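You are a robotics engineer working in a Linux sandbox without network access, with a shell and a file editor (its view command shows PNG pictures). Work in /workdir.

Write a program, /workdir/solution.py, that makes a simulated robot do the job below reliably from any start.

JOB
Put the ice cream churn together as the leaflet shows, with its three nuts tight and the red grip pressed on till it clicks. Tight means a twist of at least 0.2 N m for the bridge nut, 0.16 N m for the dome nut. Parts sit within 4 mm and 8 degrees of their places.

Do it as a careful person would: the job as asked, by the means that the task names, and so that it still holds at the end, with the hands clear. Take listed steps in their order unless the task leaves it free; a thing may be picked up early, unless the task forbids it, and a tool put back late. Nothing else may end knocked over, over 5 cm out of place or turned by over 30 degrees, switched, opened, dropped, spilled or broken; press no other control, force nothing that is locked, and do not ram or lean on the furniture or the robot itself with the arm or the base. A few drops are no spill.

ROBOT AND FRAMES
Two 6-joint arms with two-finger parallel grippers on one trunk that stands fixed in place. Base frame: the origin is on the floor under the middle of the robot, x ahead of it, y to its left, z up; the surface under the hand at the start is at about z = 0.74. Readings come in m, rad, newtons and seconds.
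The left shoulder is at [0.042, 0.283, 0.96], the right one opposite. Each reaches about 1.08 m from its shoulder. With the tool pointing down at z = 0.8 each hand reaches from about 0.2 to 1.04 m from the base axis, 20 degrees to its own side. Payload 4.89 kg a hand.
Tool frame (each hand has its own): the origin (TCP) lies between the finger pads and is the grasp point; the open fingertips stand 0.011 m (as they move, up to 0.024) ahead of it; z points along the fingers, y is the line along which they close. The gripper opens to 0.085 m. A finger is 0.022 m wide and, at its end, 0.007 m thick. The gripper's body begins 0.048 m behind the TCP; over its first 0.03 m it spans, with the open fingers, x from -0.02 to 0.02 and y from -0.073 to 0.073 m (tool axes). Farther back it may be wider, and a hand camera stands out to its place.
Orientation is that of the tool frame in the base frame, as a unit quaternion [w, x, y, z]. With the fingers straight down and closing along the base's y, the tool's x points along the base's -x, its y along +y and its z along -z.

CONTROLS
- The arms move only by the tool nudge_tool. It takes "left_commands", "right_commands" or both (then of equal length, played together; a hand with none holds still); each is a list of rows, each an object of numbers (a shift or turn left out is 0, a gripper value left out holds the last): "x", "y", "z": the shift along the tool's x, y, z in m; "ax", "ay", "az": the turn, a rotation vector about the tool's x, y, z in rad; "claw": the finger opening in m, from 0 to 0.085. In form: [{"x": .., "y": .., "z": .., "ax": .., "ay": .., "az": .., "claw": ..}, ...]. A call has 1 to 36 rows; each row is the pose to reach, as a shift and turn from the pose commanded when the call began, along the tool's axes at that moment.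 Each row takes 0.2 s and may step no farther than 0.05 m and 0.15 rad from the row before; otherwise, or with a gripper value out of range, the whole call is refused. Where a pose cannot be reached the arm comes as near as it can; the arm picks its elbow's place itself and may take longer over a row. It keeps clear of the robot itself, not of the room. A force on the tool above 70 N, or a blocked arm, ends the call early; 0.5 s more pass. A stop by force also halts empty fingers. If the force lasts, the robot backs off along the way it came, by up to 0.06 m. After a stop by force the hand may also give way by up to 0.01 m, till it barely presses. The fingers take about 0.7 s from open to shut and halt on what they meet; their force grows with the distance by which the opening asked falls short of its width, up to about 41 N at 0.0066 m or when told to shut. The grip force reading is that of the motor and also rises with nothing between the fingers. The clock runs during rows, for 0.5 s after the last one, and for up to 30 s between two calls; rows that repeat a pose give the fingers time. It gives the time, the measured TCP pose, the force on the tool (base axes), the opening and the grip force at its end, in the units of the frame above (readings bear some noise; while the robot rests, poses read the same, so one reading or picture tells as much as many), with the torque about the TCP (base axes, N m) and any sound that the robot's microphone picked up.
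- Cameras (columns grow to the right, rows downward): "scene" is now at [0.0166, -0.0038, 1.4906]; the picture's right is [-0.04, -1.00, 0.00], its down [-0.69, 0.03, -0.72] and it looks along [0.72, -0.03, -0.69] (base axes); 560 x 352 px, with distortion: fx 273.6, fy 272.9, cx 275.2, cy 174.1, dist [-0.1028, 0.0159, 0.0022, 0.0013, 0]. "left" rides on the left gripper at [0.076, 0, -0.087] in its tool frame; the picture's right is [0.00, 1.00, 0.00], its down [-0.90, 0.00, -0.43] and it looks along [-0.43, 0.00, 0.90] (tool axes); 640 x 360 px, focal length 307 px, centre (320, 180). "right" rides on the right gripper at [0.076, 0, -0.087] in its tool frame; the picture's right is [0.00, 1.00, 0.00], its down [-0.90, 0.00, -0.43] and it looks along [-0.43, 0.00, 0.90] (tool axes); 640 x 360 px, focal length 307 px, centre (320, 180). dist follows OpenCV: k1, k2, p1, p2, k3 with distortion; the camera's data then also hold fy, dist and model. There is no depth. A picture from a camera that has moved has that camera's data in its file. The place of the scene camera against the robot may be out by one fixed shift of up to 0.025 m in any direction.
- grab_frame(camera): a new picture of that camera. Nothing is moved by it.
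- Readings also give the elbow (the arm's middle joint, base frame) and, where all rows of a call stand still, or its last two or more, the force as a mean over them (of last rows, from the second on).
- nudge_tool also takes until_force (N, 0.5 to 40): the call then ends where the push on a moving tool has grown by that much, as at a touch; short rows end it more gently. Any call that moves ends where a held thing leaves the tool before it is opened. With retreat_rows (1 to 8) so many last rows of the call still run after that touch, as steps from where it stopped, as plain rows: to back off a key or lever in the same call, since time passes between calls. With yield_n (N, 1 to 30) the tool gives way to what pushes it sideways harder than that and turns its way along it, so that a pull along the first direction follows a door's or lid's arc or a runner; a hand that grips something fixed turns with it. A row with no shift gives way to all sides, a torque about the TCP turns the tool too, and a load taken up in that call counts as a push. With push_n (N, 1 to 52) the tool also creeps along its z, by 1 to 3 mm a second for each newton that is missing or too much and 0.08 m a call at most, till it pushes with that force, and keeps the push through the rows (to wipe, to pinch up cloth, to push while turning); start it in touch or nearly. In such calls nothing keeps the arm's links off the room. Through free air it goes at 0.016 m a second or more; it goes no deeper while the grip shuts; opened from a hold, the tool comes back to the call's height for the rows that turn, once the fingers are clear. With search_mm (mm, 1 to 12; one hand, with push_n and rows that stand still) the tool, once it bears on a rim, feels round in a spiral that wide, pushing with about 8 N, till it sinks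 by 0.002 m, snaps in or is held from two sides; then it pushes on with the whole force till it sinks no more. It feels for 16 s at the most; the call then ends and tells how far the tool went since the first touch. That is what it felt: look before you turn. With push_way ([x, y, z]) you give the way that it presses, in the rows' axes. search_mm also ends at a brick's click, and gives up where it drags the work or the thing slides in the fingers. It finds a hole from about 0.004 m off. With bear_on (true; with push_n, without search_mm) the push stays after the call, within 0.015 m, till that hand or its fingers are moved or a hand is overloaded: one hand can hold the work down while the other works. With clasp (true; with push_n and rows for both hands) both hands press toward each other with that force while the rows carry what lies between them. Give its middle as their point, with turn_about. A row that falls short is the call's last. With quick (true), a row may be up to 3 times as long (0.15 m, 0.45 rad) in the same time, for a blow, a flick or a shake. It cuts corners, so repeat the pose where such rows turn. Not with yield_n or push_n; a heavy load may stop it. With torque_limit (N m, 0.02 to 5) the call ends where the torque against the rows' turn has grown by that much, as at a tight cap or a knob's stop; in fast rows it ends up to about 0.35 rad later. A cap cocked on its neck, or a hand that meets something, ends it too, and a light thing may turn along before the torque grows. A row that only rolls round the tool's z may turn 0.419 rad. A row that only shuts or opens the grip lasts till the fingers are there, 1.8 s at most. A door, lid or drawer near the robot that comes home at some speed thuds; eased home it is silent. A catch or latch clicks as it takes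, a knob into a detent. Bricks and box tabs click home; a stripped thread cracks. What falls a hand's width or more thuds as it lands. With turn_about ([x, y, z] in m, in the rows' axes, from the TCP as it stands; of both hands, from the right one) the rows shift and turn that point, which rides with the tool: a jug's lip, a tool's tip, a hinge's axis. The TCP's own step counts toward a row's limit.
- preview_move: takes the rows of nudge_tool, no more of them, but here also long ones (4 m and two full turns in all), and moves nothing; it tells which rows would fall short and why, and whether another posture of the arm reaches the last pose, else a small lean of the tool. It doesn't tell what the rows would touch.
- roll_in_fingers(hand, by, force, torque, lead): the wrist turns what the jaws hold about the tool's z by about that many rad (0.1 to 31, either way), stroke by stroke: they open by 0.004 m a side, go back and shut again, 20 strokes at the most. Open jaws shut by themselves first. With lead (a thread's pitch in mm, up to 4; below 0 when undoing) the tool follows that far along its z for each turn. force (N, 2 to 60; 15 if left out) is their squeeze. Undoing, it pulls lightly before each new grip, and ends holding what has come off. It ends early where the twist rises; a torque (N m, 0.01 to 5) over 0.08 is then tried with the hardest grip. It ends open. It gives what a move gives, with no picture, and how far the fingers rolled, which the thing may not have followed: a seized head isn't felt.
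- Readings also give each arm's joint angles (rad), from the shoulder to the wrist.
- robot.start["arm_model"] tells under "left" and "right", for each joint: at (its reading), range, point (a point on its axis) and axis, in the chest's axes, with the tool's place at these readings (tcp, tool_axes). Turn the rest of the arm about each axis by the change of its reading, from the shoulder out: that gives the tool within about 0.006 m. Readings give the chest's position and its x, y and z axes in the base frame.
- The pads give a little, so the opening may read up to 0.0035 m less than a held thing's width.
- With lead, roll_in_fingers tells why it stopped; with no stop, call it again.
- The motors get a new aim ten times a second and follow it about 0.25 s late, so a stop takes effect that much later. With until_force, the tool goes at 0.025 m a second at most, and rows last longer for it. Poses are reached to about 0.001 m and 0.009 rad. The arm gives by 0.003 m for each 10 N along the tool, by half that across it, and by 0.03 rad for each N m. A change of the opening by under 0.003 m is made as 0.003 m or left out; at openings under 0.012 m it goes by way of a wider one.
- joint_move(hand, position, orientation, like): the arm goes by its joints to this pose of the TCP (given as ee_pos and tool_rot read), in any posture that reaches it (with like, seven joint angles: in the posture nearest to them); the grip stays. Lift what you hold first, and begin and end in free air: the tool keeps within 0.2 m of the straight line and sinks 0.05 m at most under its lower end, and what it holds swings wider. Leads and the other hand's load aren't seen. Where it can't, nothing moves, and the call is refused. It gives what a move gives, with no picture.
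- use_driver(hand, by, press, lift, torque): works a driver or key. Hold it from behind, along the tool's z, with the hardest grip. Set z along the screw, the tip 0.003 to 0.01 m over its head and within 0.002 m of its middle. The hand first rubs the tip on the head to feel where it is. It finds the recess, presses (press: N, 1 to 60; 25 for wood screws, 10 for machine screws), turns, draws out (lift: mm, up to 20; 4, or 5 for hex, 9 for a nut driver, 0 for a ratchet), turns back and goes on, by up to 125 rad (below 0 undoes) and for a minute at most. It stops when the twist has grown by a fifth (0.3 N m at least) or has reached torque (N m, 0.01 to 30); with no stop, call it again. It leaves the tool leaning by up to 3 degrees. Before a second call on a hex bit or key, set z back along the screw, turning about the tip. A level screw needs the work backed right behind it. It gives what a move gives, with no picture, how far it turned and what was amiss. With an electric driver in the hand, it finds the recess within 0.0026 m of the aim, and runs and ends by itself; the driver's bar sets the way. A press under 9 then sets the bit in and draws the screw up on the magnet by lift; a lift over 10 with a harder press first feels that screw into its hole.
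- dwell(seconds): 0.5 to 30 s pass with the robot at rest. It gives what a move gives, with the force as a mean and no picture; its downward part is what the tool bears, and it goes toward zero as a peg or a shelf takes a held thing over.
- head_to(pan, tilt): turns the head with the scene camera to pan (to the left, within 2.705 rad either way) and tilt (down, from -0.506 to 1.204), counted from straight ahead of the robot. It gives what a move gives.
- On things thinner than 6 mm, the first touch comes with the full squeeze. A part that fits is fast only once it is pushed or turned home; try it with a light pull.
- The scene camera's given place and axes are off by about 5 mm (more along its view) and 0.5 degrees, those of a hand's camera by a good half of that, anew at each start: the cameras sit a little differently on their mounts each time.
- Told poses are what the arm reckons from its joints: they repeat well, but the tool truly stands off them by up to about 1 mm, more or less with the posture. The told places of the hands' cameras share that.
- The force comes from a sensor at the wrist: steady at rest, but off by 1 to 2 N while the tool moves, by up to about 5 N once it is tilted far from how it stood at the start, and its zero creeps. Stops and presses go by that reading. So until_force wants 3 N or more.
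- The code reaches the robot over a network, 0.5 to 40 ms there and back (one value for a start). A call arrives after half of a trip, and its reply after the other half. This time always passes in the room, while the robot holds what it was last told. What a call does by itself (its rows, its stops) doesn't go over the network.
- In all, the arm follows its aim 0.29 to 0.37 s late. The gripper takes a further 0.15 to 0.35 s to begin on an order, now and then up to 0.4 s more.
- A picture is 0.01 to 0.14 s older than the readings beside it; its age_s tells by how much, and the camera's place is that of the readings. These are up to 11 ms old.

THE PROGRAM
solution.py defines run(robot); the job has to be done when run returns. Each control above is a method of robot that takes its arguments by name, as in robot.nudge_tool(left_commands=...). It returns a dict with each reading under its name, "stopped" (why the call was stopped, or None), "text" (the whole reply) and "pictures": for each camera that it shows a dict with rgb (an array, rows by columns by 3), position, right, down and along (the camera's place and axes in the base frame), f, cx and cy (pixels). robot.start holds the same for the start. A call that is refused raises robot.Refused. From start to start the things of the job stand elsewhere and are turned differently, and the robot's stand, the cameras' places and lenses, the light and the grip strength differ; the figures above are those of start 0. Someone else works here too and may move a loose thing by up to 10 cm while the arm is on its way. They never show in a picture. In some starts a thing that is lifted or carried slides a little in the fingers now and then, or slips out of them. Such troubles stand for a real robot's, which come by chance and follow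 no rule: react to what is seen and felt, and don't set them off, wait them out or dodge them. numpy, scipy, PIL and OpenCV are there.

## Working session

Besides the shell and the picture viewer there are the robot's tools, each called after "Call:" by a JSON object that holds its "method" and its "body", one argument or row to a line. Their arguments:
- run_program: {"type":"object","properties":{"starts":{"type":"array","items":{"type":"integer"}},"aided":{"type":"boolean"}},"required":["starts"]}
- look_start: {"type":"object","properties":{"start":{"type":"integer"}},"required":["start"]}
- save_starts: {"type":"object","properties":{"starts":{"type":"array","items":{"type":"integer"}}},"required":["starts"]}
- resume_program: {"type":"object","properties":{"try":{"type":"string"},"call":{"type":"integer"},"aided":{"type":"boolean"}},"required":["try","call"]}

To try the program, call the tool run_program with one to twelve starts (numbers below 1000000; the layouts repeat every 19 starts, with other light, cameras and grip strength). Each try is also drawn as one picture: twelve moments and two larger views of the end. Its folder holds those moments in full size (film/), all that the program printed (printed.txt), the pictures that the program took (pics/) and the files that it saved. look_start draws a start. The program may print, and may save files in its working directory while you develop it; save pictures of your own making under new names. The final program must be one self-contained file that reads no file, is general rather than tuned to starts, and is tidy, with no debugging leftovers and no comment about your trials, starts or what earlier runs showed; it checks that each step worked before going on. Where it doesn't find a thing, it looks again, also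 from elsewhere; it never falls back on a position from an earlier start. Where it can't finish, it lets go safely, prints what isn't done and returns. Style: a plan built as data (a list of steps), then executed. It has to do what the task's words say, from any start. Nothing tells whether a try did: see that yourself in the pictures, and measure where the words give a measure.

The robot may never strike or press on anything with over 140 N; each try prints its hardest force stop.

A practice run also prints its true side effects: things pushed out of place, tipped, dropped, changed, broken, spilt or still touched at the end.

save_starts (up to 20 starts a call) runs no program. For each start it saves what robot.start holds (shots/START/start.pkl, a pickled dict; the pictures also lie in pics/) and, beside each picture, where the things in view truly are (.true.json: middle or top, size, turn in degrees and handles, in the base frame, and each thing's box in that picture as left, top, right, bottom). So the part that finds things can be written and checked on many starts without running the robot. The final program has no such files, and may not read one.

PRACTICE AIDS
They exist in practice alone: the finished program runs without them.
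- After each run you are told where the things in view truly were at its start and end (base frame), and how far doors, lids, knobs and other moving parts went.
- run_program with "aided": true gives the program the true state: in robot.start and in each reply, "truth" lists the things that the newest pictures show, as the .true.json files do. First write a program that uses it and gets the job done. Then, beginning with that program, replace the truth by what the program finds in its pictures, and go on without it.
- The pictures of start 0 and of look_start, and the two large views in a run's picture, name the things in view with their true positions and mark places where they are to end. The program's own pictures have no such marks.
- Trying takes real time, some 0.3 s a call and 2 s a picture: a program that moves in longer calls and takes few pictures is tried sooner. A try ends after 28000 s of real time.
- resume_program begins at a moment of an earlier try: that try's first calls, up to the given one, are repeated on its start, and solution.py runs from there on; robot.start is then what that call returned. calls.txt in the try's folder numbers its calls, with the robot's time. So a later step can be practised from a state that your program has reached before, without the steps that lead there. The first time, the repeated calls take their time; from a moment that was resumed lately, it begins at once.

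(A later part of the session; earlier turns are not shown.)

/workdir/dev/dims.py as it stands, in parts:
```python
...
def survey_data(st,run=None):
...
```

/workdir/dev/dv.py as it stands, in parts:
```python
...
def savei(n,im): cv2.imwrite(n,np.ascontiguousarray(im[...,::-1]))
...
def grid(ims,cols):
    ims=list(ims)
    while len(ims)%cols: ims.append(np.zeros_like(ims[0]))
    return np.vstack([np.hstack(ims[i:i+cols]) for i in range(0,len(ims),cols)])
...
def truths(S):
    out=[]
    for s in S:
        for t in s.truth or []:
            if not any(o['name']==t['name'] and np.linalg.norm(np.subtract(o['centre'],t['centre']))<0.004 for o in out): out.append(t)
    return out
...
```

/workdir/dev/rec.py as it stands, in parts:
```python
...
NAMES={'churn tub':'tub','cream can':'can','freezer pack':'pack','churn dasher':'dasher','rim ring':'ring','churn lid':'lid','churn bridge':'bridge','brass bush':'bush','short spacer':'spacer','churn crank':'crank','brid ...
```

```bash
cd /workdir && cat src/50_world.py
```

```text
# ----------------------------------------------------------------------------- what stands where


class Trouble(Exception):
    """A step did not work out; the step may be tried again."""


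class Thing:
    """Something on the table. A held thing rides with its hand."""

    def __init__(self, kind, T, shape=None):
        self.kind, self.T = kind, T
        self.shape = shape or SHAPES[kind]
        self.fitted = False

    @property
    def centre(self):
        return carry(self.T, self.shape.centre)


class World:
    def __init__(self):
        self.things = []
        self.table = np.eye(4)

    def solids(self, skip=()):
        return [(t.shape, t.T) for t in self.things if t not in skip]

    def room(self, balls, skip=(), within=0.03):
        """The least room that each set of balls (..., n, 4) has from the table, what borders it, and the things."""
        flat = balls.reshape(-1, 4)
        points, radii = flat[:, :3], flat[:, 3]
        ahead, left, up = carry(inverse(self.table), points).T
        walls = [up, TABLE_DEPTH - ahead, TABLE_WIDTH / 2 + 0.01 + left, np.maximum(TABLE_WIDTH / 2 + 0.1 - left, up - 0.25)]
        room = np.minimum(np.min(walls, 0) - radii, within)
        for thing in self.things:
            if thing not in skip:
                near = np.flatnonzero(((points - thing.centre) ** 2).sum(1) < (thing.shape.radius + radii + within) ** 2)
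                if len(near):
                    gaps = thing.shape.distance(carry(inverse(thing.T), points[near]), within + radii[near].max())
                    room[near] = np.minimum(room[near], gaps - radii[near])
        return room.reshape(balls.shape[:-1]).min(-1)


# ----------------------------------------------------------------------------- moving a hand

ROW_SHIFT, ROW_TURN, CALL_ROWS = 0.045, 0.135, 36
ARM_GAP = 0.02


def straight(A, B, step=ROW_SHIFT, spin=ROW_TURN):
    distance, angle = apart(A, B)
    count = max(1, int(np.ceil(max(distance / step, angle / spin))))
    return [blend(A, B, (i + 1) / count) for i in range(count)]


def read_pose(reply, side):
    w, x, y, z = reply[side + "_tool_rot"]
    return pose(reply[side + "_ee_pos"], Rotation.from_quat([x, y, z, w]).as_matrix())


class Hand:
    def __init__(self, robot, side, world):
        self.robot, self.side, self.world = robot, side, world
        self.reply = robot.start
        self.mount = NOMINAL_MOUNT
        self.other = None
        self.load, self.hold = None, None
        self.aim = self.tool
        self.random = np.random.default_rng(0)

    @property
    def tool(self):
        return read_pose(self.reply, self.side)

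    @property
    def opening(self):
        return float(np.clip(self.reply[self.side + "_grip_width"], 0, WIDE_OPEN))

    @property
    def force(self):
        return np.array(self.reply[self.side + "_force"])

    @property
    def joints(self):
        return np.delete(self.reply[self.side + "_joint angles"], 2)

    def take_reply(self, reply, aim=None):
        self.reply = reply
        self.aim = self.tool if aim is None else aim
        if self.load:
            self.load.T = self.tool @ self.hold

    def play(self, poses, claw=None, **options):
        """Send the tool through the poses. Returns why it stopped early, or None."""
        poses = list(poses)
        while poses:
            steps = [inverse(self.aim) @ T for T in poses[:CALL_ROWS]]
            count = next((i for i, D in enumerate(steps) if i and np.linalg.norm(rotvec(D)) > 2.8), len(steps))
            rows = [dict(zip(("x", "y", "z", "ax", "ay", "az"), np.r_[D[:3, 3], rotvec(D)].tolist())) for D in steps[:count]]
            if claw is not None:
                rows = [dict(row, claw=float(np.clip(claw, 0, WIDE_OPEN))) for row in rows]
            reply = self.robot.nudge_tool(**{self.side + "_commands": rows}, **options)
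            free = not reply["stopped"] and not options.keys() & {"push_n", "yield_n"}
            on_track = free and apart(read_pose(reply, self.side), poses[count - 1])[0] < 0.015
            self.take_reply(reply, poses[count - 1] if on_track else None)
            if reply["stopped"]:
                return reply["stopped"]
            poses = poses[count:]
        return None

    def line(self, T, step=ROW_SHIFT, claw=None, rest=1, **options):
        return self.play(straight(self.aim, T, step) + [T] * rest, claw, **options)

    def set_fingers(self, opening):
        return self.play([self.aim] * 2, claw=opening)

    def snap(self):
        return Shot(self.robot.grab_frame(camera=self.side)["pictures"][self.side], self, self.opening)

    def balls(self, tool, q, opening=None):
        gripper = gripper_balls(round((self.opening if opening is None else opening) / MM))
        return np.vstack([placed(tool, gripper), arm_balls(self.side, q)])

    def room(self, tools, opening=None, skip=(), hold=None, shape=None):
        """The least room that arm, gripper and load have at any of the tool poses; below zero if one is out of reach."""
        tools = np.reshape(tools, (-1, 4, 4))
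        joints = joints_for(self.side, tools)
        if not np.isfinite(joints).all() or (len(tools) > 1 and np.abs(np.diff(joints, axis=0)).max() > 0.8):
            return -1.0
        balls = np.array([self.balls(T, q, opening) for T, q in zip(tools, joints)])
        if self.load and hold is None:
            hold, shape, skip = self.hold, self.load.shape, (*skip, self.load)
        if hold is not None:
            skin = np.column_stack([carry(hold, shape.skin), np.full(len(shape.skin), MM)])
            balls = np.concatenate([balls, [placed(T, skin) for T in tools]], 1)
        return float(self.world.room(balls, skip).min())

    def gap_to_other(self, tools):
        theirs = self.other.balls(self.other.tool, self.other.joints)
        theirs = theirs[theirs[:, 3] > 5 * MM]
        gaps = []
        for T in tools:
            mine = self.balls(T, joints_for(self.side, T))
            mine = mine[mine[:, 3] > 5 * MM]
            gaps.append((np.linalg.norm(mine[:, None, :3] - theirs[:, :3], axis=-1) - mine[:, 3:] - theirs[:, 3]).min())
        return min(gaps)

    def leg(self, A, B, by_joints, step):
        """Poses from A to B; the wrist turns as its joints allow."""
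        qa, qb = joints_for(self.side, [A, B])
        if not np.isfinite(qa).all():
            qa = self.joints
        count = 1
        while True:
            shares = (np.arange(count) + 1) / count
            poses = [arm_chain(self.side, qa + s * (qb - qa))[2] for s in shares]
            if not by_joints:
                poses = [pose(A[:3, 3] + s * (B[:3, 3] - A[:3, 3]), T[:3, :3]) for s, T in zip(shares, poses)]
            worst = max(max(d / step, a / ROW_TURN) for d, a in map(apart, [A] + poses, poses))
            if worst <= 1:
                return poses
            count = max(count + 1, int(count * worst))

    def raised(self, T, height):
        """A pose over T, drawn toward the shoulder as far as needed to be within reach."""
        inward = unit((shoulder(self.side) - T[:3, 3]) * (1, 1, 0))
        for pull in np.arange(0, 0.3, 0.02):
            via = moved(T, max(0.0, height - T[2, 3]) * Z + pull * inward)
            if reachable(self.side, via):
                return via
        return T

    def detours(self, goal):
        yield []
        for height in (0.9, 0.97, 1.04, 1.12, 1.2):
            up, over = self.raised(self.aim, height), self.raised(goal, height)
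            yield from ([up], [over], [up, over])
        for _ in range(60):
            vias = [moved(T, self.random.normal((0, 0, 0.1), (0.07, 0.07, 0.06))) for T in (self.aim, goal)]
            if reachable(self.side, vias).all():
                yield vias

    def route(self, goal, opening=None, step=ROW_SHIFT):
        wanted = min(0.018, self.room(self.aim, opening), self.room(goal, opening))
        wanted = min(self.room(goal, opening), 0.018) if wanted == -1.0 else wanted
        known = {}

        def clear_leg(A, B):
            key = A.tobytes() + B.tobytes()
            if key not in known:
                legs = (self.leg(A, B, by_joints, step) for by_joints in (False, True))
                known[key] = next((leg for leg in legs if self.room(with_halves(leg), opening) > wanted - MM), None)
            return known[key]

        for vias in self.detours(goal):
            stops = [self.aim, *vias, goal]
            if all(clear_leg(A, B) for A, B in zip(stops, stops[1:])):
                legs = [clear_leg(A, B) for A, B in zip(stops, stops[1:])]
                return [T for leg in legs for T in leg + leg[-1:]]
        raise Trouble(f"the {self.side} hand finds no free way")

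    def travel(self, goal, claw=None):
        """Go to a pose by a free way, with the other arm out of it."""
        if not reachable(self.side, goal):
            raise Trouble(f"the {self.side} hand can't reach there")
        opening = self.opening if claw is None else max(claw, self.opening)
        poses = self.route(goal, opening, 0.03 if self.load else ROW_SHIFT)
        if self.gap_to_other(poses[::3] + [goal]) < 3 * ARM_GAP and not self.other.busy:
            self.other.park()
        stopped = self.play(poses, claw)
        if stopped:
            raise Trouble(f"the {self.side} hand was stopped on its way: {stopped}")

    busy = False

    @property
    def home(self):
        return frame((0.43, 0.3 * SIDE[self.side], 1.15), -Z, -X)

    def park(self):
        if apart(self.tool, self.home)[0] > 0.02:
            self.play(self.route(self.home))

    def viewpoints(self, target, distance, slopes):
        """Reachable tool poses from which the camera faces the target, with their lines of sight."""
        cameras = np.concatenate([facings(slope) for slope in slopes])
        sights = -cameras[:, :3, 2]
        cameras[:, :3, 3] = target + distance * sights
        tools = cameras @ inverse(self.mount)
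        good = reachable(self.side, tools)
        return tools[good], sights[good]

    def effort(self, tools):
        """How much joint travel, and how much reaching across the body, the poses take."""
        q = joints_for(self.side, tools)
        return np.abs(q - self.joints) @ (1.0, 1.0, 0.5, 0.4, 0.4, 0.25) + 25 * np.maximum(0, q[..., 0] - 0.6)

    def view(self, target, distance, seen=(), slopes=(0.9, 1.1, 1.3), skip=(), spread=0.6, liking=None):
        """Take a picture of a place from a direction unlike those it was seen from."""
        for extra in (0.0, 0.04, 0.09, 0.16, 0.25):
            tools, sights = self.viewpoints(target, distance + extra, slopes)
            if not len(tools):
                continue
            cost = self.effort(tools)
            for shot in seen:
                cost += 12 * np.maximum(0, spread - np.arccos(np.clip(sights @ unit(shot.camera[:3, 3] - target), -1, 1)))
            if liking:
                cost += liking(tools, sights)
            blocked = np.zeros(len(tools), bool)
            for shape, T in self.world.solids(skip):
                blocked |= depth_of(shape.solids, carry(inverse(T), target), sights @ T[:3, :3]) < distance
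            cost += 6 * blocked
            for i in np.argsort(cost)[:40]:
                if cost[i] < cost.min() + 2 and self.room(tools[i], WIDE_OPEN) > 0.02:
                    self.travel(tools[i], None if self.load else WIDE_OPEN)
                    return self.snap()
        raise Trouble(f"the {self.side} hand finds no place to look from")


@functools.cache
def facings(slope):
    """Camera orientations that look down at the given slope, from all sides and at all rolls."""
    angles = np.arange(12) * np.pi / 6
    return np.array([frame(0, -np.cos(slope) * level(bearing) - np.sin(slope) * Z, level(bearing + np.pi / 2)) @ turn(Z, roll)
                     for bearing in angles + slope for roll in angles])


def with_halves(poses):
    return poses[:1] + [T for A, B in zip(poses, poses[1:]) for T in (blend(A, B, 0.5), B)]
```

```bash
cd /workdir && cat src/60_find.py src/70_survey.py dev/t2.py dev/rec.py dev/dv.py dev/mock.py
```

```text
# ----------------------------------------------------------------------------- finding things


def grid_over(T, xs, ys):
    return carry(T, np.stack(np.broadcast_arrays(xs[:, None], ys[None], 0.0), -1))


def find_table(shots):
    """The pose of the middle of the table's front edge, x pointing over the table, and how well it shows."""
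    cell, band = 0.01, 4
    xs, ys = np.arange(0.25, 1.45, cell), np.arange(-1.1, 1.1, cell)
    top = np.pad(np.ones((50, round(TABLE_WIDTH / cell)), np.float32), ((band, 0), (band, band)))
    border = top - cv2.blur(top, (2 * band + 1,) * 2, borderType=cv2.BORDER_REPLICATE)
    sides = grain_of(np.dstack([255 * top] * 3))[..., 0]
    best = (-np.inf, None)
    for yaw in np.radians(np.arange(-90, 90.1, 1.5)):
        T = shift(z=TABLE) @ turn(Z, yaw)
        grid, score = grid_over(T, xs, ys), 0
        for shot in shots:
            runs = grain_of(shot.plan(shot.smooth, grid))[..., 0] * cv2.erode(shot.plan(shot.clear_view(), grid), None)
            score += cv2.matchTemplate(shot.plan(shot.mask("grey"), grid), border, cv2.TM_CCORR) / border.clip(0).sum()
            score += cv2.matchTemplate(runs, sides, cv2.TM_CCORR) / np.abs(sides).sum()
        row, column = np.unravel_index(score.argmax(), score.shape)
        if score.max() > best[0]:
            best = score.max(), T @ shift(xs[row + band] - cell / 2, ys[column + band] + (TABLE_WIDTH - cell) / 2)
    return best[1], best[0] / len(shots)


def lying(*degrees, about=X):
    return [turn(about, np.radians(d)) for d in degrees]


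UPRIGHT = [np.eye(4)]
# The ways a thing can rest, each with the turn after which it looks the same and the steps in which that is tried.
RESTS = {
    "leaflet": [(R, 360, 60) for R in UPRIGHT],
    "parts board": [(R, 360, 90) for R in UPRIGHT],
    "fittings board": [(R, 360, 90) for R in UPRIGHT],
    "tub": [(R, 180, 24) for R in UPRIGHT],
    "bridge": [(R, 180, 45) for R in lying(0, 90)],
    "pack": [(R, 180, 12) for R in lying(0, 90) + lying(90, about=Y)],
    "can": [(R, 0, 1) for R in lying(0, 180)] + [(R, 360, 24) for R in lying(10, 90)],
    "ring": [(R, 0, 1) for R in lying(0, 180)],
    "lid": [(R, 0, 1) for R in lying(0, 180)],
    "dasher": [(R, 90, 8) for R in UPRIGHT] + [(R @ turn(Z, np.pi / 4), 360, 60) for R in lying(90)],
    "crank": [(R, 360, 30) for R in lying(0, 90, -90, 150)],
    "grip": [(R, 0, 1) for R in lying(0, 180)] + [(R, 360, 16) for R in lying(88)],
    "nut": [(R, 0, 1) for R in lying(0, 180)] + [(R, 360, 10) for R in lying(43, 90)],
    "bush": [(R, 0, 1) for R in lying(0, 180)] + [(R, 360, 10) for R in lying(35, 90)],
    "dome": [(R, 0, 1) for R in lying(0, 180)] + [(R, 360, 8) for R in lying(30, 90, 135)],
    "spacer": [(R, 0, 1) for R in UPRIGHT] + [(R, 360, 8) for R in lying(35)] + [(R, 180, 6) for R in lying(90)],
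}
SUPPORT = {"leaflet": TABLE, "parts board": TABLE, "fittings board": TABLE, "tub": TABLE, "bridge": 0.754}


def set_on(shape, R, place):
    """The pose with orientation R whose middle is over a place and whose lowest point is at that place's height."""
    low = (shape.points @ R[2, :3]).min()
    return pose(np.subtract(place, (*(R[:2, :3] @ shape.centre), low)), R[:3, :3])


@functools.cache
def rest_poses(kind):
    return [set_on(SHAPES[kind], turn(Z, np.radians(period) * k / count) @ R, (0, 0, 0))
            for R, period, count in RESTS[kind] for k in range(count)]


CELL, LEVEL, MARGIN = 0.003, 0.008, 85


@functools.cache
def probes(kind, index):
    """Where a resting thing, seen from above, has edges and paint: cell, level and weight, by kind of map."""
    shape, T = SHAPES[kind], rest_poses(kind)[index]
    points, along, out, paints, outline = shape.edges(carry(inverse(T), (0, 0, 2.0)), 2 * MM)
    points, along, out = carry(T, points), along @ T[:3, :3].T, out @ T[:3, :3].T
    rows = np.flatnonzero(np.abs(along[:, 2]) < 0.5)
    rows = rows[np.unique(np.linspace(0, len(rows) - 1, 70).astype(int))]
    normals = unit(along[rows, 1::-1] * (1, -1))
    normals *= np.where((normals * out[rows, :2]).sum(1) < 0, -1, 1)[:, None]
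    levels = np.round((points[rows, 2] + SUPPORT.get(kind, 0.745) - TABLE) / LEVEL).astype(int)
    found = []
    for point, normal, level_, paint, rim in zip(points[rows, :2], normals, levels, paints[rows], outline[rows]):
        cells = np.round((point + np.outer((0, -3, 5), normal) * MM) / CELL).astype(int)
        across, slanted = doubled(normal[::-1]) / len(rows)
        found += [("across", level_, *cells[0], across), ("slanted", level_, *cells[0], slanted)]
        if paint and rim:
            share = 0.6 / (outline[rows] & (paints[rows] != "")).sum()
            found += [(paint, level_, *cells[1], share), (paint, level_, *cells[2], -0.7 * share)]
    return found


class PlanView:
    """Several pictures laid over one another as seen from above, level by level."""

    def __init__(self, shots, corner, length, width):
        self.shots, self.corner, self.maps = shots, corner, {}
        self.size = round(length / CELL), round(width / CELL)

    def layer(self, name, level_):
        if (name, level_) not in self.maps:
            fine = (np.arange(2 * count) / 2 - 0.25 for count in self.size)
            grid = grid_over(self.corner @ shift(z=level_ * LEVEL), *(CELL * steps for steps in fine))
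            total = seen = 0
            for shot in self.shots:
                if name in PAINTS:
                    total += shot.plan(shot.mask(name), grid[::2, ::2])[..., None]
                    seen += shot.plan(shot.clear_view(), grid[::2, ::2])
                else:
                    shown = cv2.erode(shot.plan(shot.clear_view(), grid), np.ones((5, 5)))
                    total += cv2.resize(grain_of(shot.plan(shot.smooth, grid)) * shown[..., None], self.size[::-1], interpolation=cv2.INTER_AREA)
                    seen += shown[::2, ::2]
            for k, key in enumerate([name] if name in PAINTS else ["across", "slanted"]):
                self.maps[key, level_] = np.pad(cv2.GaussianBlur(total[..., k] / (seen + 0.5), (0, 0), 0.7), MARGIN)
        return self.maps[name, level_]

    def candidates(self, kind, taken=(), count=6, rests=None):
        """The likeliest poses of a kind of thing, away from those given as taken."""
        rows, columns = self.size
        best, which = np.full(self.size, -1.0, np.float32), np.zeros(self.size, int)
        for index in rests or range(len(rest_poses(kind))):
            votes = np.zeros(self.size, np.float32)
            for name, level_, i, j, weight in probes(kind, index):
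                window = self.layer(name, level_)[MARGIN + i:MARGIN + i + rows, MARGIN + j:MARGIN + j + columns]
                cv2.scaleAdd(window, float(weight), votes, votes)
            which[votes > best] = index
            best = np.maximum(best, votes)
        for shape, T in taken:
            cells = carry(inverse(self.corner) @ T, shape.skin)[:, 1::-1] / CELL
            cv2.fillConvexPoly(best, cv2.convexHull(np.round(cells).astype(np.int32)), -1)
        found = []
        for _ in range(count):
            i, j = np.unravel_index(best.argmax(), self.size)
            height = SUPPORT.get(kind, 0.745) - TABLE
            found.append((float(best[i, j]), self.corner @ shift(i * CELL, j * CELL, height) @ rest_poses(kind)[which[i, j]]))
            cv2.circle(best, (int(j), int(i)), int(np.clip(SHAPES[kind].radius / 2 / CELL, 4, 10)), -1, -1)
        return found


# ----------------------------------------------------------------------------- looking the table over


class Survey:
    """Picks views so that every part of the table's working area is seen from several sides."""

    def __init__(self, world, hands, first_shots):
        self.cells = grid_over(world.table @ shift(z=0.02), np.arange(0.02, 0.6, 0.05), np.arange(-0.55, 0.56, 0.05)).reshape(-1, 3)
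        targets = grid_over(world.table, np.arange(0.05, 0.5, 0.1), np.arange(-0.5, 0.51, 0.125)).reshape(-1, 3)
        self.options = []
        for hand, shot in zip(hands, first_shots):
            tools = np.concatenate([hand.viewpoints(p, d, (1.1, 1.35))[0] for p in targets for d in (0.36, 0.44)])
            cameras = tools @ hand.mount
            offsets = self.cells - cameras[:, None, :3, 3]
            local = offsets @ cameras[:, :3, :3]
            pixels = local[..., :2] / np.maximum(local[..., 2:], 1e-3) * shot.focal + shot.middle
            shown = shot.inside(pixels, 15) * sample(shot.clear_view(), np.clip(pixels, -1, 2000))
            worth = shown * ramp(np.linalg.norm(offsets, axis=-1), 0.72, 0.45) * ramp(-unit(offsets)[..., 2], 0.5, 0.8)
            self.options.append((hand, tools, worth.astype(np.float32), np.ones(len(tools), bool)))
        self.need = np.ones(len(self.cells), np.float32)

    def look(self):
        while True:
            gains = [np.where(usable, worth @ self.need * (1 - 0.04 * hand.effort(tools)), -1.0)
                     for hand, tools, worth, usable in self.options]
            which = int(np.argmax([gain.max(initial=-1.0) for gain in gains]))
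            hand, tools, worth, usable = self.options[which]
            if not usable.any():
                raise Trouble("no new place is left to look from")
            for i in np.argsort(-gains[which])[:60]:
                if usable[i] and hand.room(tools[i], WIDE_OPEN) > 0.02:
                    usable &= np.linalg.norm(tools[:, :3, 3] - tools[i, :3, 3], axis=1) > 0.11
                    hand.travel(tools[i], WIDE_OPEN)
                    self.need *= 1 - 0.7 * worth[i]
                    return hand.snap()
                usable[i] = False


def run(robot):
    robot=Rec(robot); t0=time.time()
    W=World(); H={h:Hand(robot,h,W) for h in SIDE}; H['left'].other=H['right']; H['right'].other=H['left']
    P=robot.start['pictures']
    W.table,sc=find_table([Shot(P['scene'])]); print(W.table[:2,3],heading(W.table),sc)
    W.things.append(Thing('unseen',W.table,Shape([Block(rectangle(850,1200,425),0,195),Block(rectangle(350,900,650),0,290)])))
    try:
        S=Survey(W,list(H.values()),[Shot(P[h],H[h]) for h in SIDE])
        robot.tag='survey'
        for k in range(9):
            s=S.look()
    finally:
        robot.save(); pickle.dump({k:v for k,v in robot.start.items()},open('start.pkl','wb'))
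import pickle, time
class Rec:
    """dev wrapper: records pictures"""
    def __init__(s,robot):
        s.r=robot; s.start=robot.start; s.Refused=robot.Refused; s.shots=[]; s.last=robot.start; s.tag=''; s.truth={}; s.n=0; s.note=None
        s.see(robot.start)
    def see(s,r):
        s.now=r.get('truth') or []
        for t in s.now:
            if t['name'] not in('freezer pack','bridge nut'): s.truth[t['name']]=t
    def __getattr__(s,name):
        f=getattr(s.r,name)
        def call(**kw):
            r=f(**kw); s.n+=(name!='preview_move')
            if name=='grab_frame':
                p=dict(r['pictures'][kw['camera']]); s.see(r)
                p.update(hand=kw['camera'],tag=s.tag,truth=r.get('truth'),call=s.n,note=s.note,state={k:v for k,v in s.last.items() if k not in('pictures','truth','text')})
                s.shots.append(p)
            elif name!='preview_move': s.last=r
            return r
        return call
    def save(s): pickle.dump(s.shots,open('shots.pkl','wb'))
NAMES={'churn tub':'tub','cream can':'can','freezer pack':'pack','churn dasher':'dasher','rim ring':'ring','churn lid':'lid','churn bridge':'bridge','brass bush':'bush','short spacer':'spacer','churn crank':'crank','bridge nut':'nut','dome nut':'dome','crank grip':'grip'}
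import glob,pickle,time,json,sys
import os
for _f in ('/workdir/v/a.png',):
    if os.path.exists(_f): os.remove(_f)
_src=open('/workdir/dev/head.py').read()+''.join(open(f).read() for f in sorted(glob.glob('/workdir/src/*.py')))
open('/tmp/_all.py','w').write(_src)
exec(compile(_src,'/tmp/_all.py','exec'))
np.set_printoptions(precision=3,suppress=True,linewidth=170)
class FakeHand:
    def __init__(s,side): s.side=side; s.mount=NOMINAL_MOUNT.copy()
def load(path):
    H={h:FakeHand(h) for h in SIDE}; out=[]
    for p in pickle.load(open(path,'rb')):
        s=Shot(p,H[p['hand']],p['state'][p['hand']+'_grip_width']); s.tag=p['tag']; s.truth=p['truth']; s.state=p['state']; out.append(s)
    return H,out
def savei(n,im): cv2.imwrite(n,np.ascontiguousarray(im[...,::-1]))
def overlay(shot,shape,T,size=400,others=(),gamma=0.8,centre=None,radius=None,dots=True):
    c=carry(T,shape.centre if centre is None else centre); d=np.linalg.norm(c-shot.camera[:3,3])
    px=shot.pixels(c); r=(radius or shape.radius)/d*shot.focal*1.15+3; k=size/(2*r)
    A=np.array([[k,0,size/2-k*px[0]],[0,k,size/2-k*px[1]]])
    im=cv2.warpAffine((255*(shot.rgb/255.)**gamma).astype(np.uint8),A,(size,size),flags=cv2.INTER_CUBIC)
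    if dots:
        m=Match(shot,shape,T,2,list(others)+(shot.fingers() if not np.allclose(T,shot.tool) else []),spacing=min(3,7/k))
        if len(m):
            w=m.misses(T,1.0)[1]
            for p,q in zip(m.pixels,w):
                cv2.circle(im,tuple(np.round((A@[*p,1])*16).astype(int)),14,(0,255,0) if q>0.4 else (255,0,255),-1,cv2.LINE_AA,4)
    return im
def grid(ims,cols):
    ims=list(ims)
    while len(ims)%cols: ims.append(np.zeros_like(ims[0]))
    return np.vstack([np.hstack(ims[i:i+cols]) for i in range(0,len(ims),cols)])
def joint_fit(items,hands,reaches=(10,6,3,2,2),verbose=False):
    """items: list of [shape,T,shots,prior]; fits poses and mounts"""
    hs=list(hands); n=len(items); Pm=stiffness(0.003,0.006); anchors=[it[1] for it in items]
    for reach in reaches:
        for rep in range(3):
            N=6*(n+len(hs)); H=np.zeros((N,N)); g=np.zeros(N)
            for i,(shape,T,shots,prior) in enumerate(items):
                H[6*i:6*i+6,6*i:6*i+6]+=prior; g[6*i:6*i+6]+=prior@step_between(T,anchors[i])
                for s in shots:
                    m=Match(s,shape,T,reach,s.fingers())
                    if len(m)<6: continue
                    a,b,t=m.equations(T,reach*(0.8,0.6,0.4)[rep]); j=n+hs.index(s.hand)
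                    J=np.zeros((len(t),N)); J[:,6*i:6*i+6]=a; J[:,6*j:6*j+6]=b; H+=J.T@J; g+=J.T@t
            for j,h in enumerate(hs):
                k=6*(n+j); H[k:k+6,k:k+6]+=Pm; g[k:k+6]+=Pm@step_between(h.mount,NOMINAL_MOUNT)
            d=np.linalg.solve(H,g)
            for i in range(n): items[i][1]=nudged(items[i][1],d[6*i:6*i+6])
            for j,h in enumerate(hs): h.mount=nudged(h.mount,d[6*(n+j):6*(n+j)+6])
    return np.sqrt(np.diag(np.linalg.inv(H)))
def scene_px(p,P):
    C=pose(p['position'],np.column_stack([p['right'],p['down'],p['along']])); q=carry(inverse(C),P)
    x,y=q[...,0]/q[...,2],q[...,1]/q[...,2]; k1,k2,p1,p2,k3=p['dist']; r=x*x+y*y; g=1+k1*r+k2*r*r
    return np.stack([(x*g+2*p1*x*y+p2*(r+2*x*x))*p['f']+p['cx']-.5,(y*g+p1*(r+2*y*y)+2*p2*x*y)*p['fy']+p['cy']-.5],-1)
def mapgrid(xr,yr,z,k):
    xs=np.arange(xr[1],xr[0],-1/k); ys=np.arange(yr[1],yr[0],-1/k)
    return np.stack(np.broadcast_arrays(xs[:,None],ys[None],z),-1)
def gridlines(im,xr,yr,k,step=0.1):
    im=np.ascontiguousarray(im); ov=im.copy()
    for x in np.arange(np.ceil(xr[0]/step)*step,xr[1],step):
        r=int((xr[1]-x)*k); cv2.line(ov,(0,r),(im.shape[1],r),(255,255,0)); cv2.putText(im,'%.2f'%x,(0,r),0,.35,(255,0,0))
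    for y in np.arange(np.ceil(yr[0]/step)*step,yr[1],step):
        c=int((yr[1]-y)*k); cv2.line(ov,(c,0),(c,im.shape[0]),(255,255,0)); cv2.putText(im,'%.2f'%y,(c,10),0,.35,(255,0,0))
    return cv2.addWeighted(im,.7,ov,.3,0)
exec(open('/workdir/dev/rec.py').read())
def truths(S):
    out=[]
    for s in S:
        for t in s.truth or []:
            if not any(o['name']==t['name'] and np.linalg.norm(np.subtract(o['centre'],t['centre']))<0.004 for o in out): out.append(t)
    return out
def mosaic(S,G):
    W=np.array([s.plan(s.clear_view(),G)>0.99 for s in S]); I=np.array([s.plan(s.smooth,G) for s in S]); I[~W]=np.nan
    with np.errstate(all='ignore'):
        import warnings; warnings.simplefilter('ignore'); return np.nan_to_num(np.nanmedian(I,0)).astype(np.uint8)
# kinematic stand-in for dry runs
import pickle,json,numpy as np
def make(ns,start):
    g=type('g',(),ns)
    class Refused(Exception): pass
    class Mock:
        def __init__(s):
            s.Refused=Refused
            s.start=pickle.load(open(f'/workdir/shots/{start}/start.pkl','rb'))
            s.start['truth']=json.load(open(f'/workdir/shots/{start}/pics/000_scene.true.json'))['things']
            s.T={h:g.read_pose(s.start,h) for h in g.SIDE}; s.w={h:0.085 for h in g.SIDE}; s.rows=0; s.calls=0; s.pics=0
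        def reply(s):
            r={'stopped':None,'text':'','t':0}
            for h in g.SIDE:
                q=g.Rotation.from_matrix(s.T[h][:3,:3]).as_quat(); j=g.joints_for(h,s.T[h])
                r.update({h+'_ee_pos':s.T[h][:3,3].tolist(),h+'_tool_rot':[q[3],*q[:3]],h+'_grip_width':s.w[h],h+'_force':[0,0,0],h+'_wrist_torque':[0,0,0],h+'_grasp_force':0,h+'_joint angles':np.insert(j,2,0).tolist()})
            return r
        def nudge_tool(s,left_commands=None,right_commands=None,**kw):
            s.calls+=1
            for h,rows in (('left',left_commands),('right',right_commands)):
                if not rows: continue
                assert 1<=len(rows)<=36
                T0=s.T[h]; prev=T0
                for r in rows:
                    T=T0@g.pose([r.get(k,0) for k in 'xyz'],g.turn([r.get(k,0) for k in('ax','ay','az')])[:3,:3])
                    d,a=g.apart(prev,T); assert d<=0.05 and a<=0.15,(d,a)
                    if not g.reachable(h,T): print('MOCK: unreachable row',h,T[:3,3])
                    prev=T; s.w[h]=r.get('claw',s.w[h]); s.rows+=1
                s.T[h]=prev
            return s.reply()
        def grab_frame(s,camera):
            s.pics+=1
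            C=s.T[camera]@g.NOMINAL_MOUNT
            return {'truth':s.start['truth'],'pictures':{camera:dict(rgb=np.zeros((360,640,3),np.uint8),position=C[:3,3],right=C[:3,0],down=C[:3,1],along=C[:3,2],f=307.4,cx=320,cy=180)}}
    return Mock()
if __name__=='__main__':
    import runpy,sys,os
    ns=runpy.run_path('/workdir/solution.py'); os.chdir('/tmp')
    for st in sys.argv[1:]:
        m=make(ns,int(st)); ns['run'](m); print('start',st,'calls',m.calls,'rows',m.rows,'pics',m.pics)
```

```bash
cd /workdir && cat dev/dims.py dev/dims2.py; ls runs; ls start0/pics; nproc; free -g
```

```text
exec(open('/workdir/dev/dv.py').read())
from scipy.spatial import cKDTree
import scipy.sparse as sp, scipy.sparse.linalg as spl
def jac(make,dims):
    base=make(**dims); D=[]
    for k in dims:
        d=dict(dims); d[k]+=1e-4; s=make(**d)
        assert len(s.samples)==len(base.samples),k
        D.append((s.samples[:,0]-base.samples[:,0])/1e-4)
    return base,np.stack(D,-1),cKDTree(base.samples[:,0])
def solve(models,items,reaches=(8,5,3,2,2,2),dim_sd=2.0,shot_sd=(0.0004,0.0015),verbose=True,free_mount=True):
    """models: kind->[make,dims]; items: [kind,T,shots,prior,others]"""
    hands=list({id(s.hand):s.hand for it in items for s in it[2]}.values()); shots=list({id(s):s for it in items for s in it[2]}.values())
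    for s in shots:
        if not hasattr(s,'tool0'): s.tool0=s.tool.copy()
    for k,m in models.items():
        m[1]={n:v+0.0013*(i+1)/7 for i,(n,v) in enumerate(m[1].items())}
    d0={k:dict(m[1]) for k,m in models.items()}; anchors=[it[1] for it in items]
    off={}; N=0
    for k,m in models.items(): off[k]=N; N+=len(m[1])
    for x in items+hands+shots: off[id(x)]=N; N+=6
    for reach in reaches:
      for rep in range(2):
        J={k:jac(*m) for k,m in models.items()}
        H=np.zeros((N,N)); g=np.zeros(N); res=[]
        def prior(o,P,d): H[o:o+len(d),o:o+len(d)]+=P; g[o:o+len(d)]+=P@d
        for k,m in models.items(): prior(off[k],np.eye(len(m[1]))/dim_sd**2,np.array([d0[k][n]-v for n,v in m[1].items()]))
        for h in hands: prior(off[id(h)],stiffness(0.003,0.006) if free_mount else stiffness(1e-6,1e-6),step_between(h.mount,NOMINAL_MOUNT)*free_mount)
        for s in shots: prior(off[id(s)],stiffness(*shot_sd),step_between(s.tool,s.tool0))
        for it,A in zip(items,anchors):
            k,T,ss,P=it[:4]; shape,D,tree=J[k] if k in J else (SHAPES[k],None,None); prior(off[id(it)],P,step_between(T,A))
            for s in ss:
                m=Match(s,shape,T,reach,s.fingers()+(it[4] if len(it)>4 else []),spacing=2.0)
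                if len(m)<6: continue
                a,b,t=m.equations(T,reach*(0.7,0.45)[rep]); w=carry(T,m.points); f=(2.0 if len(m)>200 else 1.3); a,b,t=a*f,b*f,t*f
                c=-np.hstack([a[:,:3],np.cross(w-s.tool[:3,3],a[:,:3])])
                idx=np.r_[off[id(it)]+np.arange(6),off[id(s.hand)]+np.arange(6),off[id(s)]+np.arange(6)]; R=np.hstack([a,b,c])
                if D is not None:
                    e=np.einsum('ni,nik->nk',a[:,:3]@T[:3,:3],D[tree.query(m.points)[1]]); idx=np.r_[idx,off[k]+np.arange(e.shape[1])]; R=np.hstack([R,e])
                H[np.ix_(idx,idx)]+=R.T@R; g[idx]+=R.T@t; res.append(m.misses(T,1.0)[1].mean())
        for s in shots:
            if s.opening<0.084: continue
            shape,D,tree=J['pads'] if 'pads' in J else (finger_shape(85),None,None)
            m=Match(s,shape,s.tool,min(reach,2),spacing=3.0)
            a,b,t=m.equations(s.tool,1.0); idx=off[id(s.hand)]+np.arange(6); R=b
            if D is not None:
                e=np.einsum('ni,nik->nk',a[:,:3]@s.tool[:3,:3],D[tree.query(m.points)[1]]); idx=np.r_[idx,off['pads']+np.arange(e.shape[1])]; R=np.hstack([R,e])
            H[np.ix_(idx,idx)]+=R.T@R; g[idx]+=R.T@t
        d=np.linalg.solve(H,g)
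        for k,m in models.items(): m[1]={n:v+d[off[k]+i] for i,(n,v) in enumerate(m[1].items())}
        for it in items: it[1]=nudged(it[1],d[off[id(it)]:][:6])
        for h in hands: h.mount=nudged(h.mount,d[off[id(h)]:][:6])
        for s in shots: s.tool=nudged(s.tool,d[off[id(s)]:][:6])
    sd=np.sqrt(np.diag(np.linalg.inv(H)))
    if verbose:
        for k,m in models.items(): print(k,' '.join('%s=%.2f(%.2f)'%(n,v,sd[off[k]+i]) for i,(n,v) in enumerate(m[1].items())))
        for h in hands: print(h.side,step_between(NOMINAL_MOUNT,h.mount)*1e3,sd[off[id(h)]:][:6]*1e3)
        print('shot rms',np.std([step_between(s.tool0,s.tool) for s in shots],0)*1e3,'agree',np.mean(res))
def truth_of(shots,name):
    return [t for s in shots for t in s.truth or [] if t['name']==name]

def pads_shape(w=22,t0=1.3,t1=7.5,tip=10.8,ln=37.5,face=42.6):
    _, _, inner, outer, knuckle = finger_joints(0.085)
    pads, links = [], []
    for at in (np.eye(4), turn(Z, np.pi)):
        pads += [Block(rectangle(w, t0, 0, face + t0/2), tip - ln, tip, at=at),Block(rectangle(w, t1-t0, 0, face + (t0+t1)/2), tip - ln, tip, at=at)]
        links.append(Block(rectangle(12, 6, 0, 42.6 + 10), 10.8 - 45, 10.8 - 5, at=at))
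        for a, b, width in ((inner, outer, 26), (outer, knuckle, 26), (inner, (12.7, -79), 38)):
            start, run = np.array([0, *a]), np.array([0, *b]) - (0, *a)
            links.append(Block(rectangle(width, 11), -5, np.linalg.norm(run) + 5, at=at @ frame(start * MM, run, X)))
    return Shape(pads, links)
def rough_mount(shots,shape):
    h=shots[0].hand
    for span,blur in ((12,2.0),(3,0.7)):
        g=np.linspace(-span,span,13)*MM; steps=np.stack(np.meshgrid(g,g,g),-1).reshape(-1,3)
        P=np.array([pose(d) for d in steps]); sc=0
        for s in shots: sc=sc+Match(s,shape,s.tool,1,spacing=4).scan(s.tool@P,blur)
        h.mount=moved(h.mount,-steps[sc.argmax()])
def truth_pose(t):
    """rough pose from a truth entry (candidates)"""
    k=NAMES[t['name']]; sh=SHAPES[k]; Y_=turn(Z,np.radians(t['yaw'])); c=np.array(t['centre']); tl=np.radians(t['tilt'])
    if t['tilt']<3: Rs=[Y_]+([Y_@turn(Z,np.pi)] if k=='crank' else [])
    else: Rs=[turn(level(a),tl)@(Y_@turn(Z,b)) for a in np.arange(12)*np.pi/6 for b in ((0,np.pi) if k=='crank' else (0,))] if t['tilt']<60 or k not in('pack',) else [Y_@turn(Z,b)@(turn(X,tl) if t['foot_top_z'][1]-t['foot_top_z'][0]<0.03 else turn(Y,tl)) for b in (0,np.pi/2)]
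    return k,[pose(c)@R@pose(-sh.centre) for R in Rs]
def survey_data(st,run=None):
    f=glob.glob(f'/workdir/runs/0*_start{st}/start.pkl')[0][:-9]
    H,S=load(f+'shots.pkl'); TT=truths(S); P=pickle.load(open(f+'start.pkl','rb'))
    for t in P['truth']:
        if not any(o['name']==t['name'] and np.linalg.norm(np.subtract(o['centre'],t['centre']))<0.004 for o in TT): TT.append(t)
    try: M,poses=pickle.load(open(f+'cal.pkl','rb'))
    except FileNotFoundError:
        for h in H.values():
            ss=[s for s in S if s.hand is h]
            if ss: rough_mount(ss,finger_shape(85))
        t=[t for t in TT if t['name']=='churn tub'][0]
        it=['tub',truth_pose(t)[1][0],S,stiffness((.001,.001,.0002),(.0003,.0003,.01))]
        solve({},[it],reaches=(6,3,2),verbose=False)
        for s in S: s.tool=s.tool0
        M={k:h.mount for k,h in H.items()}; poses=[]
        for t in TT:
            if t['name'] in NAMES:
                k,Ts=truth_pose(t); r=[fit(SHAPES[k],T,S,stiffness(.001,.02 if t['tilt']<3 else .2),reaches=(2,)) for T in Ts]
                poses.append((k,max(r,key=lambda x:agreement(x[1],x[0]))[0],t))
        pickle.dump((M,poses),open(f+'cal.pkl','wb'))
    for k,h in H.items(): h.mount=M[k]
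    return H,S,poses,P
exec(open('/workdir/dev/dims.py').read())
exec(open('/workdir/dev/rec.py').read())
Ms=pickle.load(open('dev/mounts.pkl','rb'))
def groups():
    for r in ('006_start12','006_start15'):
        H,S=load(f'/workdir/runs/{r}/shots.pkl'); raw=pickle.load(open(f'/workdir/runs/{r}/shots.pkl','rb'))
        for k,h in H.items(): h.mount=Ms[r][k]
        G={}
        for s,p in zip(S,raw):
            if p['tag'] in SHAPES and p['tag']!='tub': G.setdefault((p['tag'],tuple(p['note'])),[]).append(s)
        for (k,note),ss in G.items():
            c=[t for s in ss for t in s.truth if NAMES.get(t['name'])==k]; c.sort(key=lambda t:np.linalg.norm(np.array(t['centre'])-note))
            if c: yield k,c[0],ss
def can(ro,ri,h,fl,bo,bi,bh): return Shape([Round([(0, 0), (ro, 0), (ro, h), (ri, h), (ri, fl), (bo, fl), (bo, bh), (bi, bh), (bi, fl), (0, fl)])])
def pack(l,w,h): return Shape([Block(rectangle(l,w),0,h,'blue')])
def dasher(W,t,z0,z1,z2,z3,bar,r,h1,sq,h2,sr,h3):
    upright = [turn(Z, a) @ turn(X, np.pi / 2) for a in (0, np.pi / 2)]
    paddles = [Block(rectangle(*size), -t/2, t/2, at=at) for at in upright
               for size in ((W, z1-z0, 0, (z0+z1)/2), (W, z3-z2, 0, (z2+z3)/2), (bar, z2-z1, (W-bar)/2, (z1+z2)/2), (bar, z2-z1, -(W-bar)/2, (z1+z2)/2))]
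    return Shape(paddles + [rod(r, 0, h1), Block(rectangle(sq, sq), h1, h2), rod(sr, h2, h3)])
def ring(a,ro,h,ri,hi): return Shape([Round([(a, 0), (ro, 0), (ro, h), (ri, h), (ri, hi), (a, hi)], "orange")])
def lid(b,sp,h0,ro,h1,kr,h2): return Shape([Round([(b, 0), (sp, 0), (sp, h0), (ro, h0), (ro, h1), (kr, h1), (kr, h2), (b, h2)], "white")])
def bridge(l,w,h,c,e,span): return Shape([Block(rectangle(l, w), 0, h, "teal",holes=[circle(c), circle(e, span), circle(e, -span)])])
def step(paint): return lambda b,n,h0,ro,h1: Shape([Round([(b, 0), (n, 0), (n, h0), (ro, h0), (ro, h1), (b, h1)], paint)])
def spacer(b,ro,h): return Shape([Round([(b, 0), (ro, 0), (ro, h), (b, h)], "green")])
def crank(a,a2,w,w2,e,e2,v,v2,h,sq,pr,ph,px):
    ends = [(a2, -w), (a, -w2), (a, w2), (a2, w), (-e2, v), (-e, v2), (-e, -v2), (-e2, -v)]
    return Shape([Block(ends, 0, h, "teal", holes=[rectangle(sq, sq)]), rod(pr, h, ph, at=shift(-px * MM))])
M={'can':[can,dict(ro=42,ri=40.5,h=100,fl=3,bo=10,bi=6,bh=11)],'pack':[pack,dict(l=44,w=18,h=95)],
 'dasher':[dasher,dict(W=72,t=4,z0=14,z1=20,z2=64,z3=70,bar=6,r=5,h1=152,sq=8,h2=163,sr=3,h3=177)],
 'ring':[ring,dict(a=43,ro=46,h=13,ri=38,hi=7)],'lid':[lid,dict(b=6,sp=37,h0=7,ro=45,h1=10,kr=13,h2=25)],
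 'bridge':[bridge,dict(l=234,w=34,h=10,c=8.3,e=4,span=103)],'nut':[step('dark'),dict(b=3.5,n=8,h0=6,ro=13.7,h1=18)],
 'bush':[step('brass'),dict(b=5.5,n=8,h0=8,ro=12.7,h1=20)],'spacer':[spacer,dict(b=5.7,ro=10.5,h=11.5)],
 'crank':[crank,dict(a=12,a2=8,w=12.5,w2=8,e=66,e2=62,v=10,v2=6,h=11,sq=9,pr=3.5,ph=33,px=55)]}
def items_of(kinds):
    out=[]
    for k,t,ss in groups():
        if k in kinds and t['tilt']==0:
            sh=M[k][0](**M[k][1]); best=None
            for flip in ((0,np.pi) if k=='crank' else (0,)):
                T=pose((*t['centre'][:2],t['foot_top_z'][0]))@turn(Z,np.radians(t['yaw'])+flip)@shift(-sh.centre[0])
                P=stiffness((.002,.002,.0001),(.0005,.0005,.02)); T,a=fit(sh,T,ss,P,reaches=(6,3))
                if best is None or a>best[0]: best=(a,[k,T,ss,P],flip)
            out.append(best[1]); print(k,round(best[0],2),best[2])
    return out
002_start10
003_start10
004_start10
005_start15
006_start12
006_start15
007_start0
008_start19
008_start20
008_start21
008_start22
008_start23
008_start24
008_start25
008_start26
008_start27
008_start28
000_left.json
000_left.png
000_right.json
000_right.png
000_scene.json
000_scene.png
2
               total        used        free      shared  buff/cache   available
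Mem:               3           0           3           0           0           3
Swap:              0           0           0
```

View /workdir/start0/pics/000_scene.png

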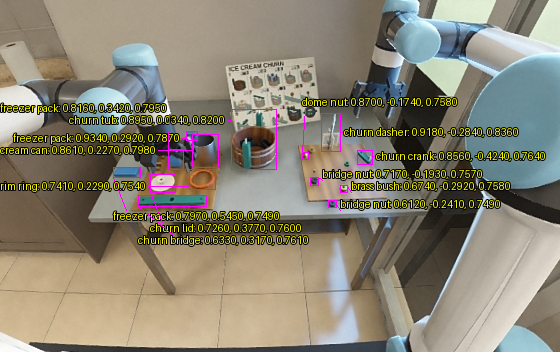

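```bash
cd /workdir && cat > /tmp/a.py <<'E'
exec(open('/workdir/dev/dims.py').read())
for st in range(19,29):
    H,S,poses,P=survey_data(st)
    TT=truths(S)+P['truth']
    print(st,[(t['name'],t['centre'],t['yaw'],t['size'],t['foot_top_z']) for t in TT if t['name'] not in NAMES][:4])
H,S,poses,P=survey_data(21)
savei('v/a.png',grid([cv2.resize(s.rgb,None,fx=.7,fy=.7,interpolation=cv2.INTER_AREA) for s in S],3))
E
python3 /tmp/a.py; grep -l -i leaflet shots/*/pics/*.true.json | head
```

```text
19 []
20 []
21 [('churn parts board', [0.806, -0.283, 0.752], -142.0, [0.29, 0.32, 0.024], [0.74, 0.764]), ('churn leaflet', [0.891, -0.849, 0.873], -143.0, [0.42, 0.193, 0.265], [0.74, 1.005])]
22 []
23 []
24 []
25 []
26 []
27 []
28 []
```

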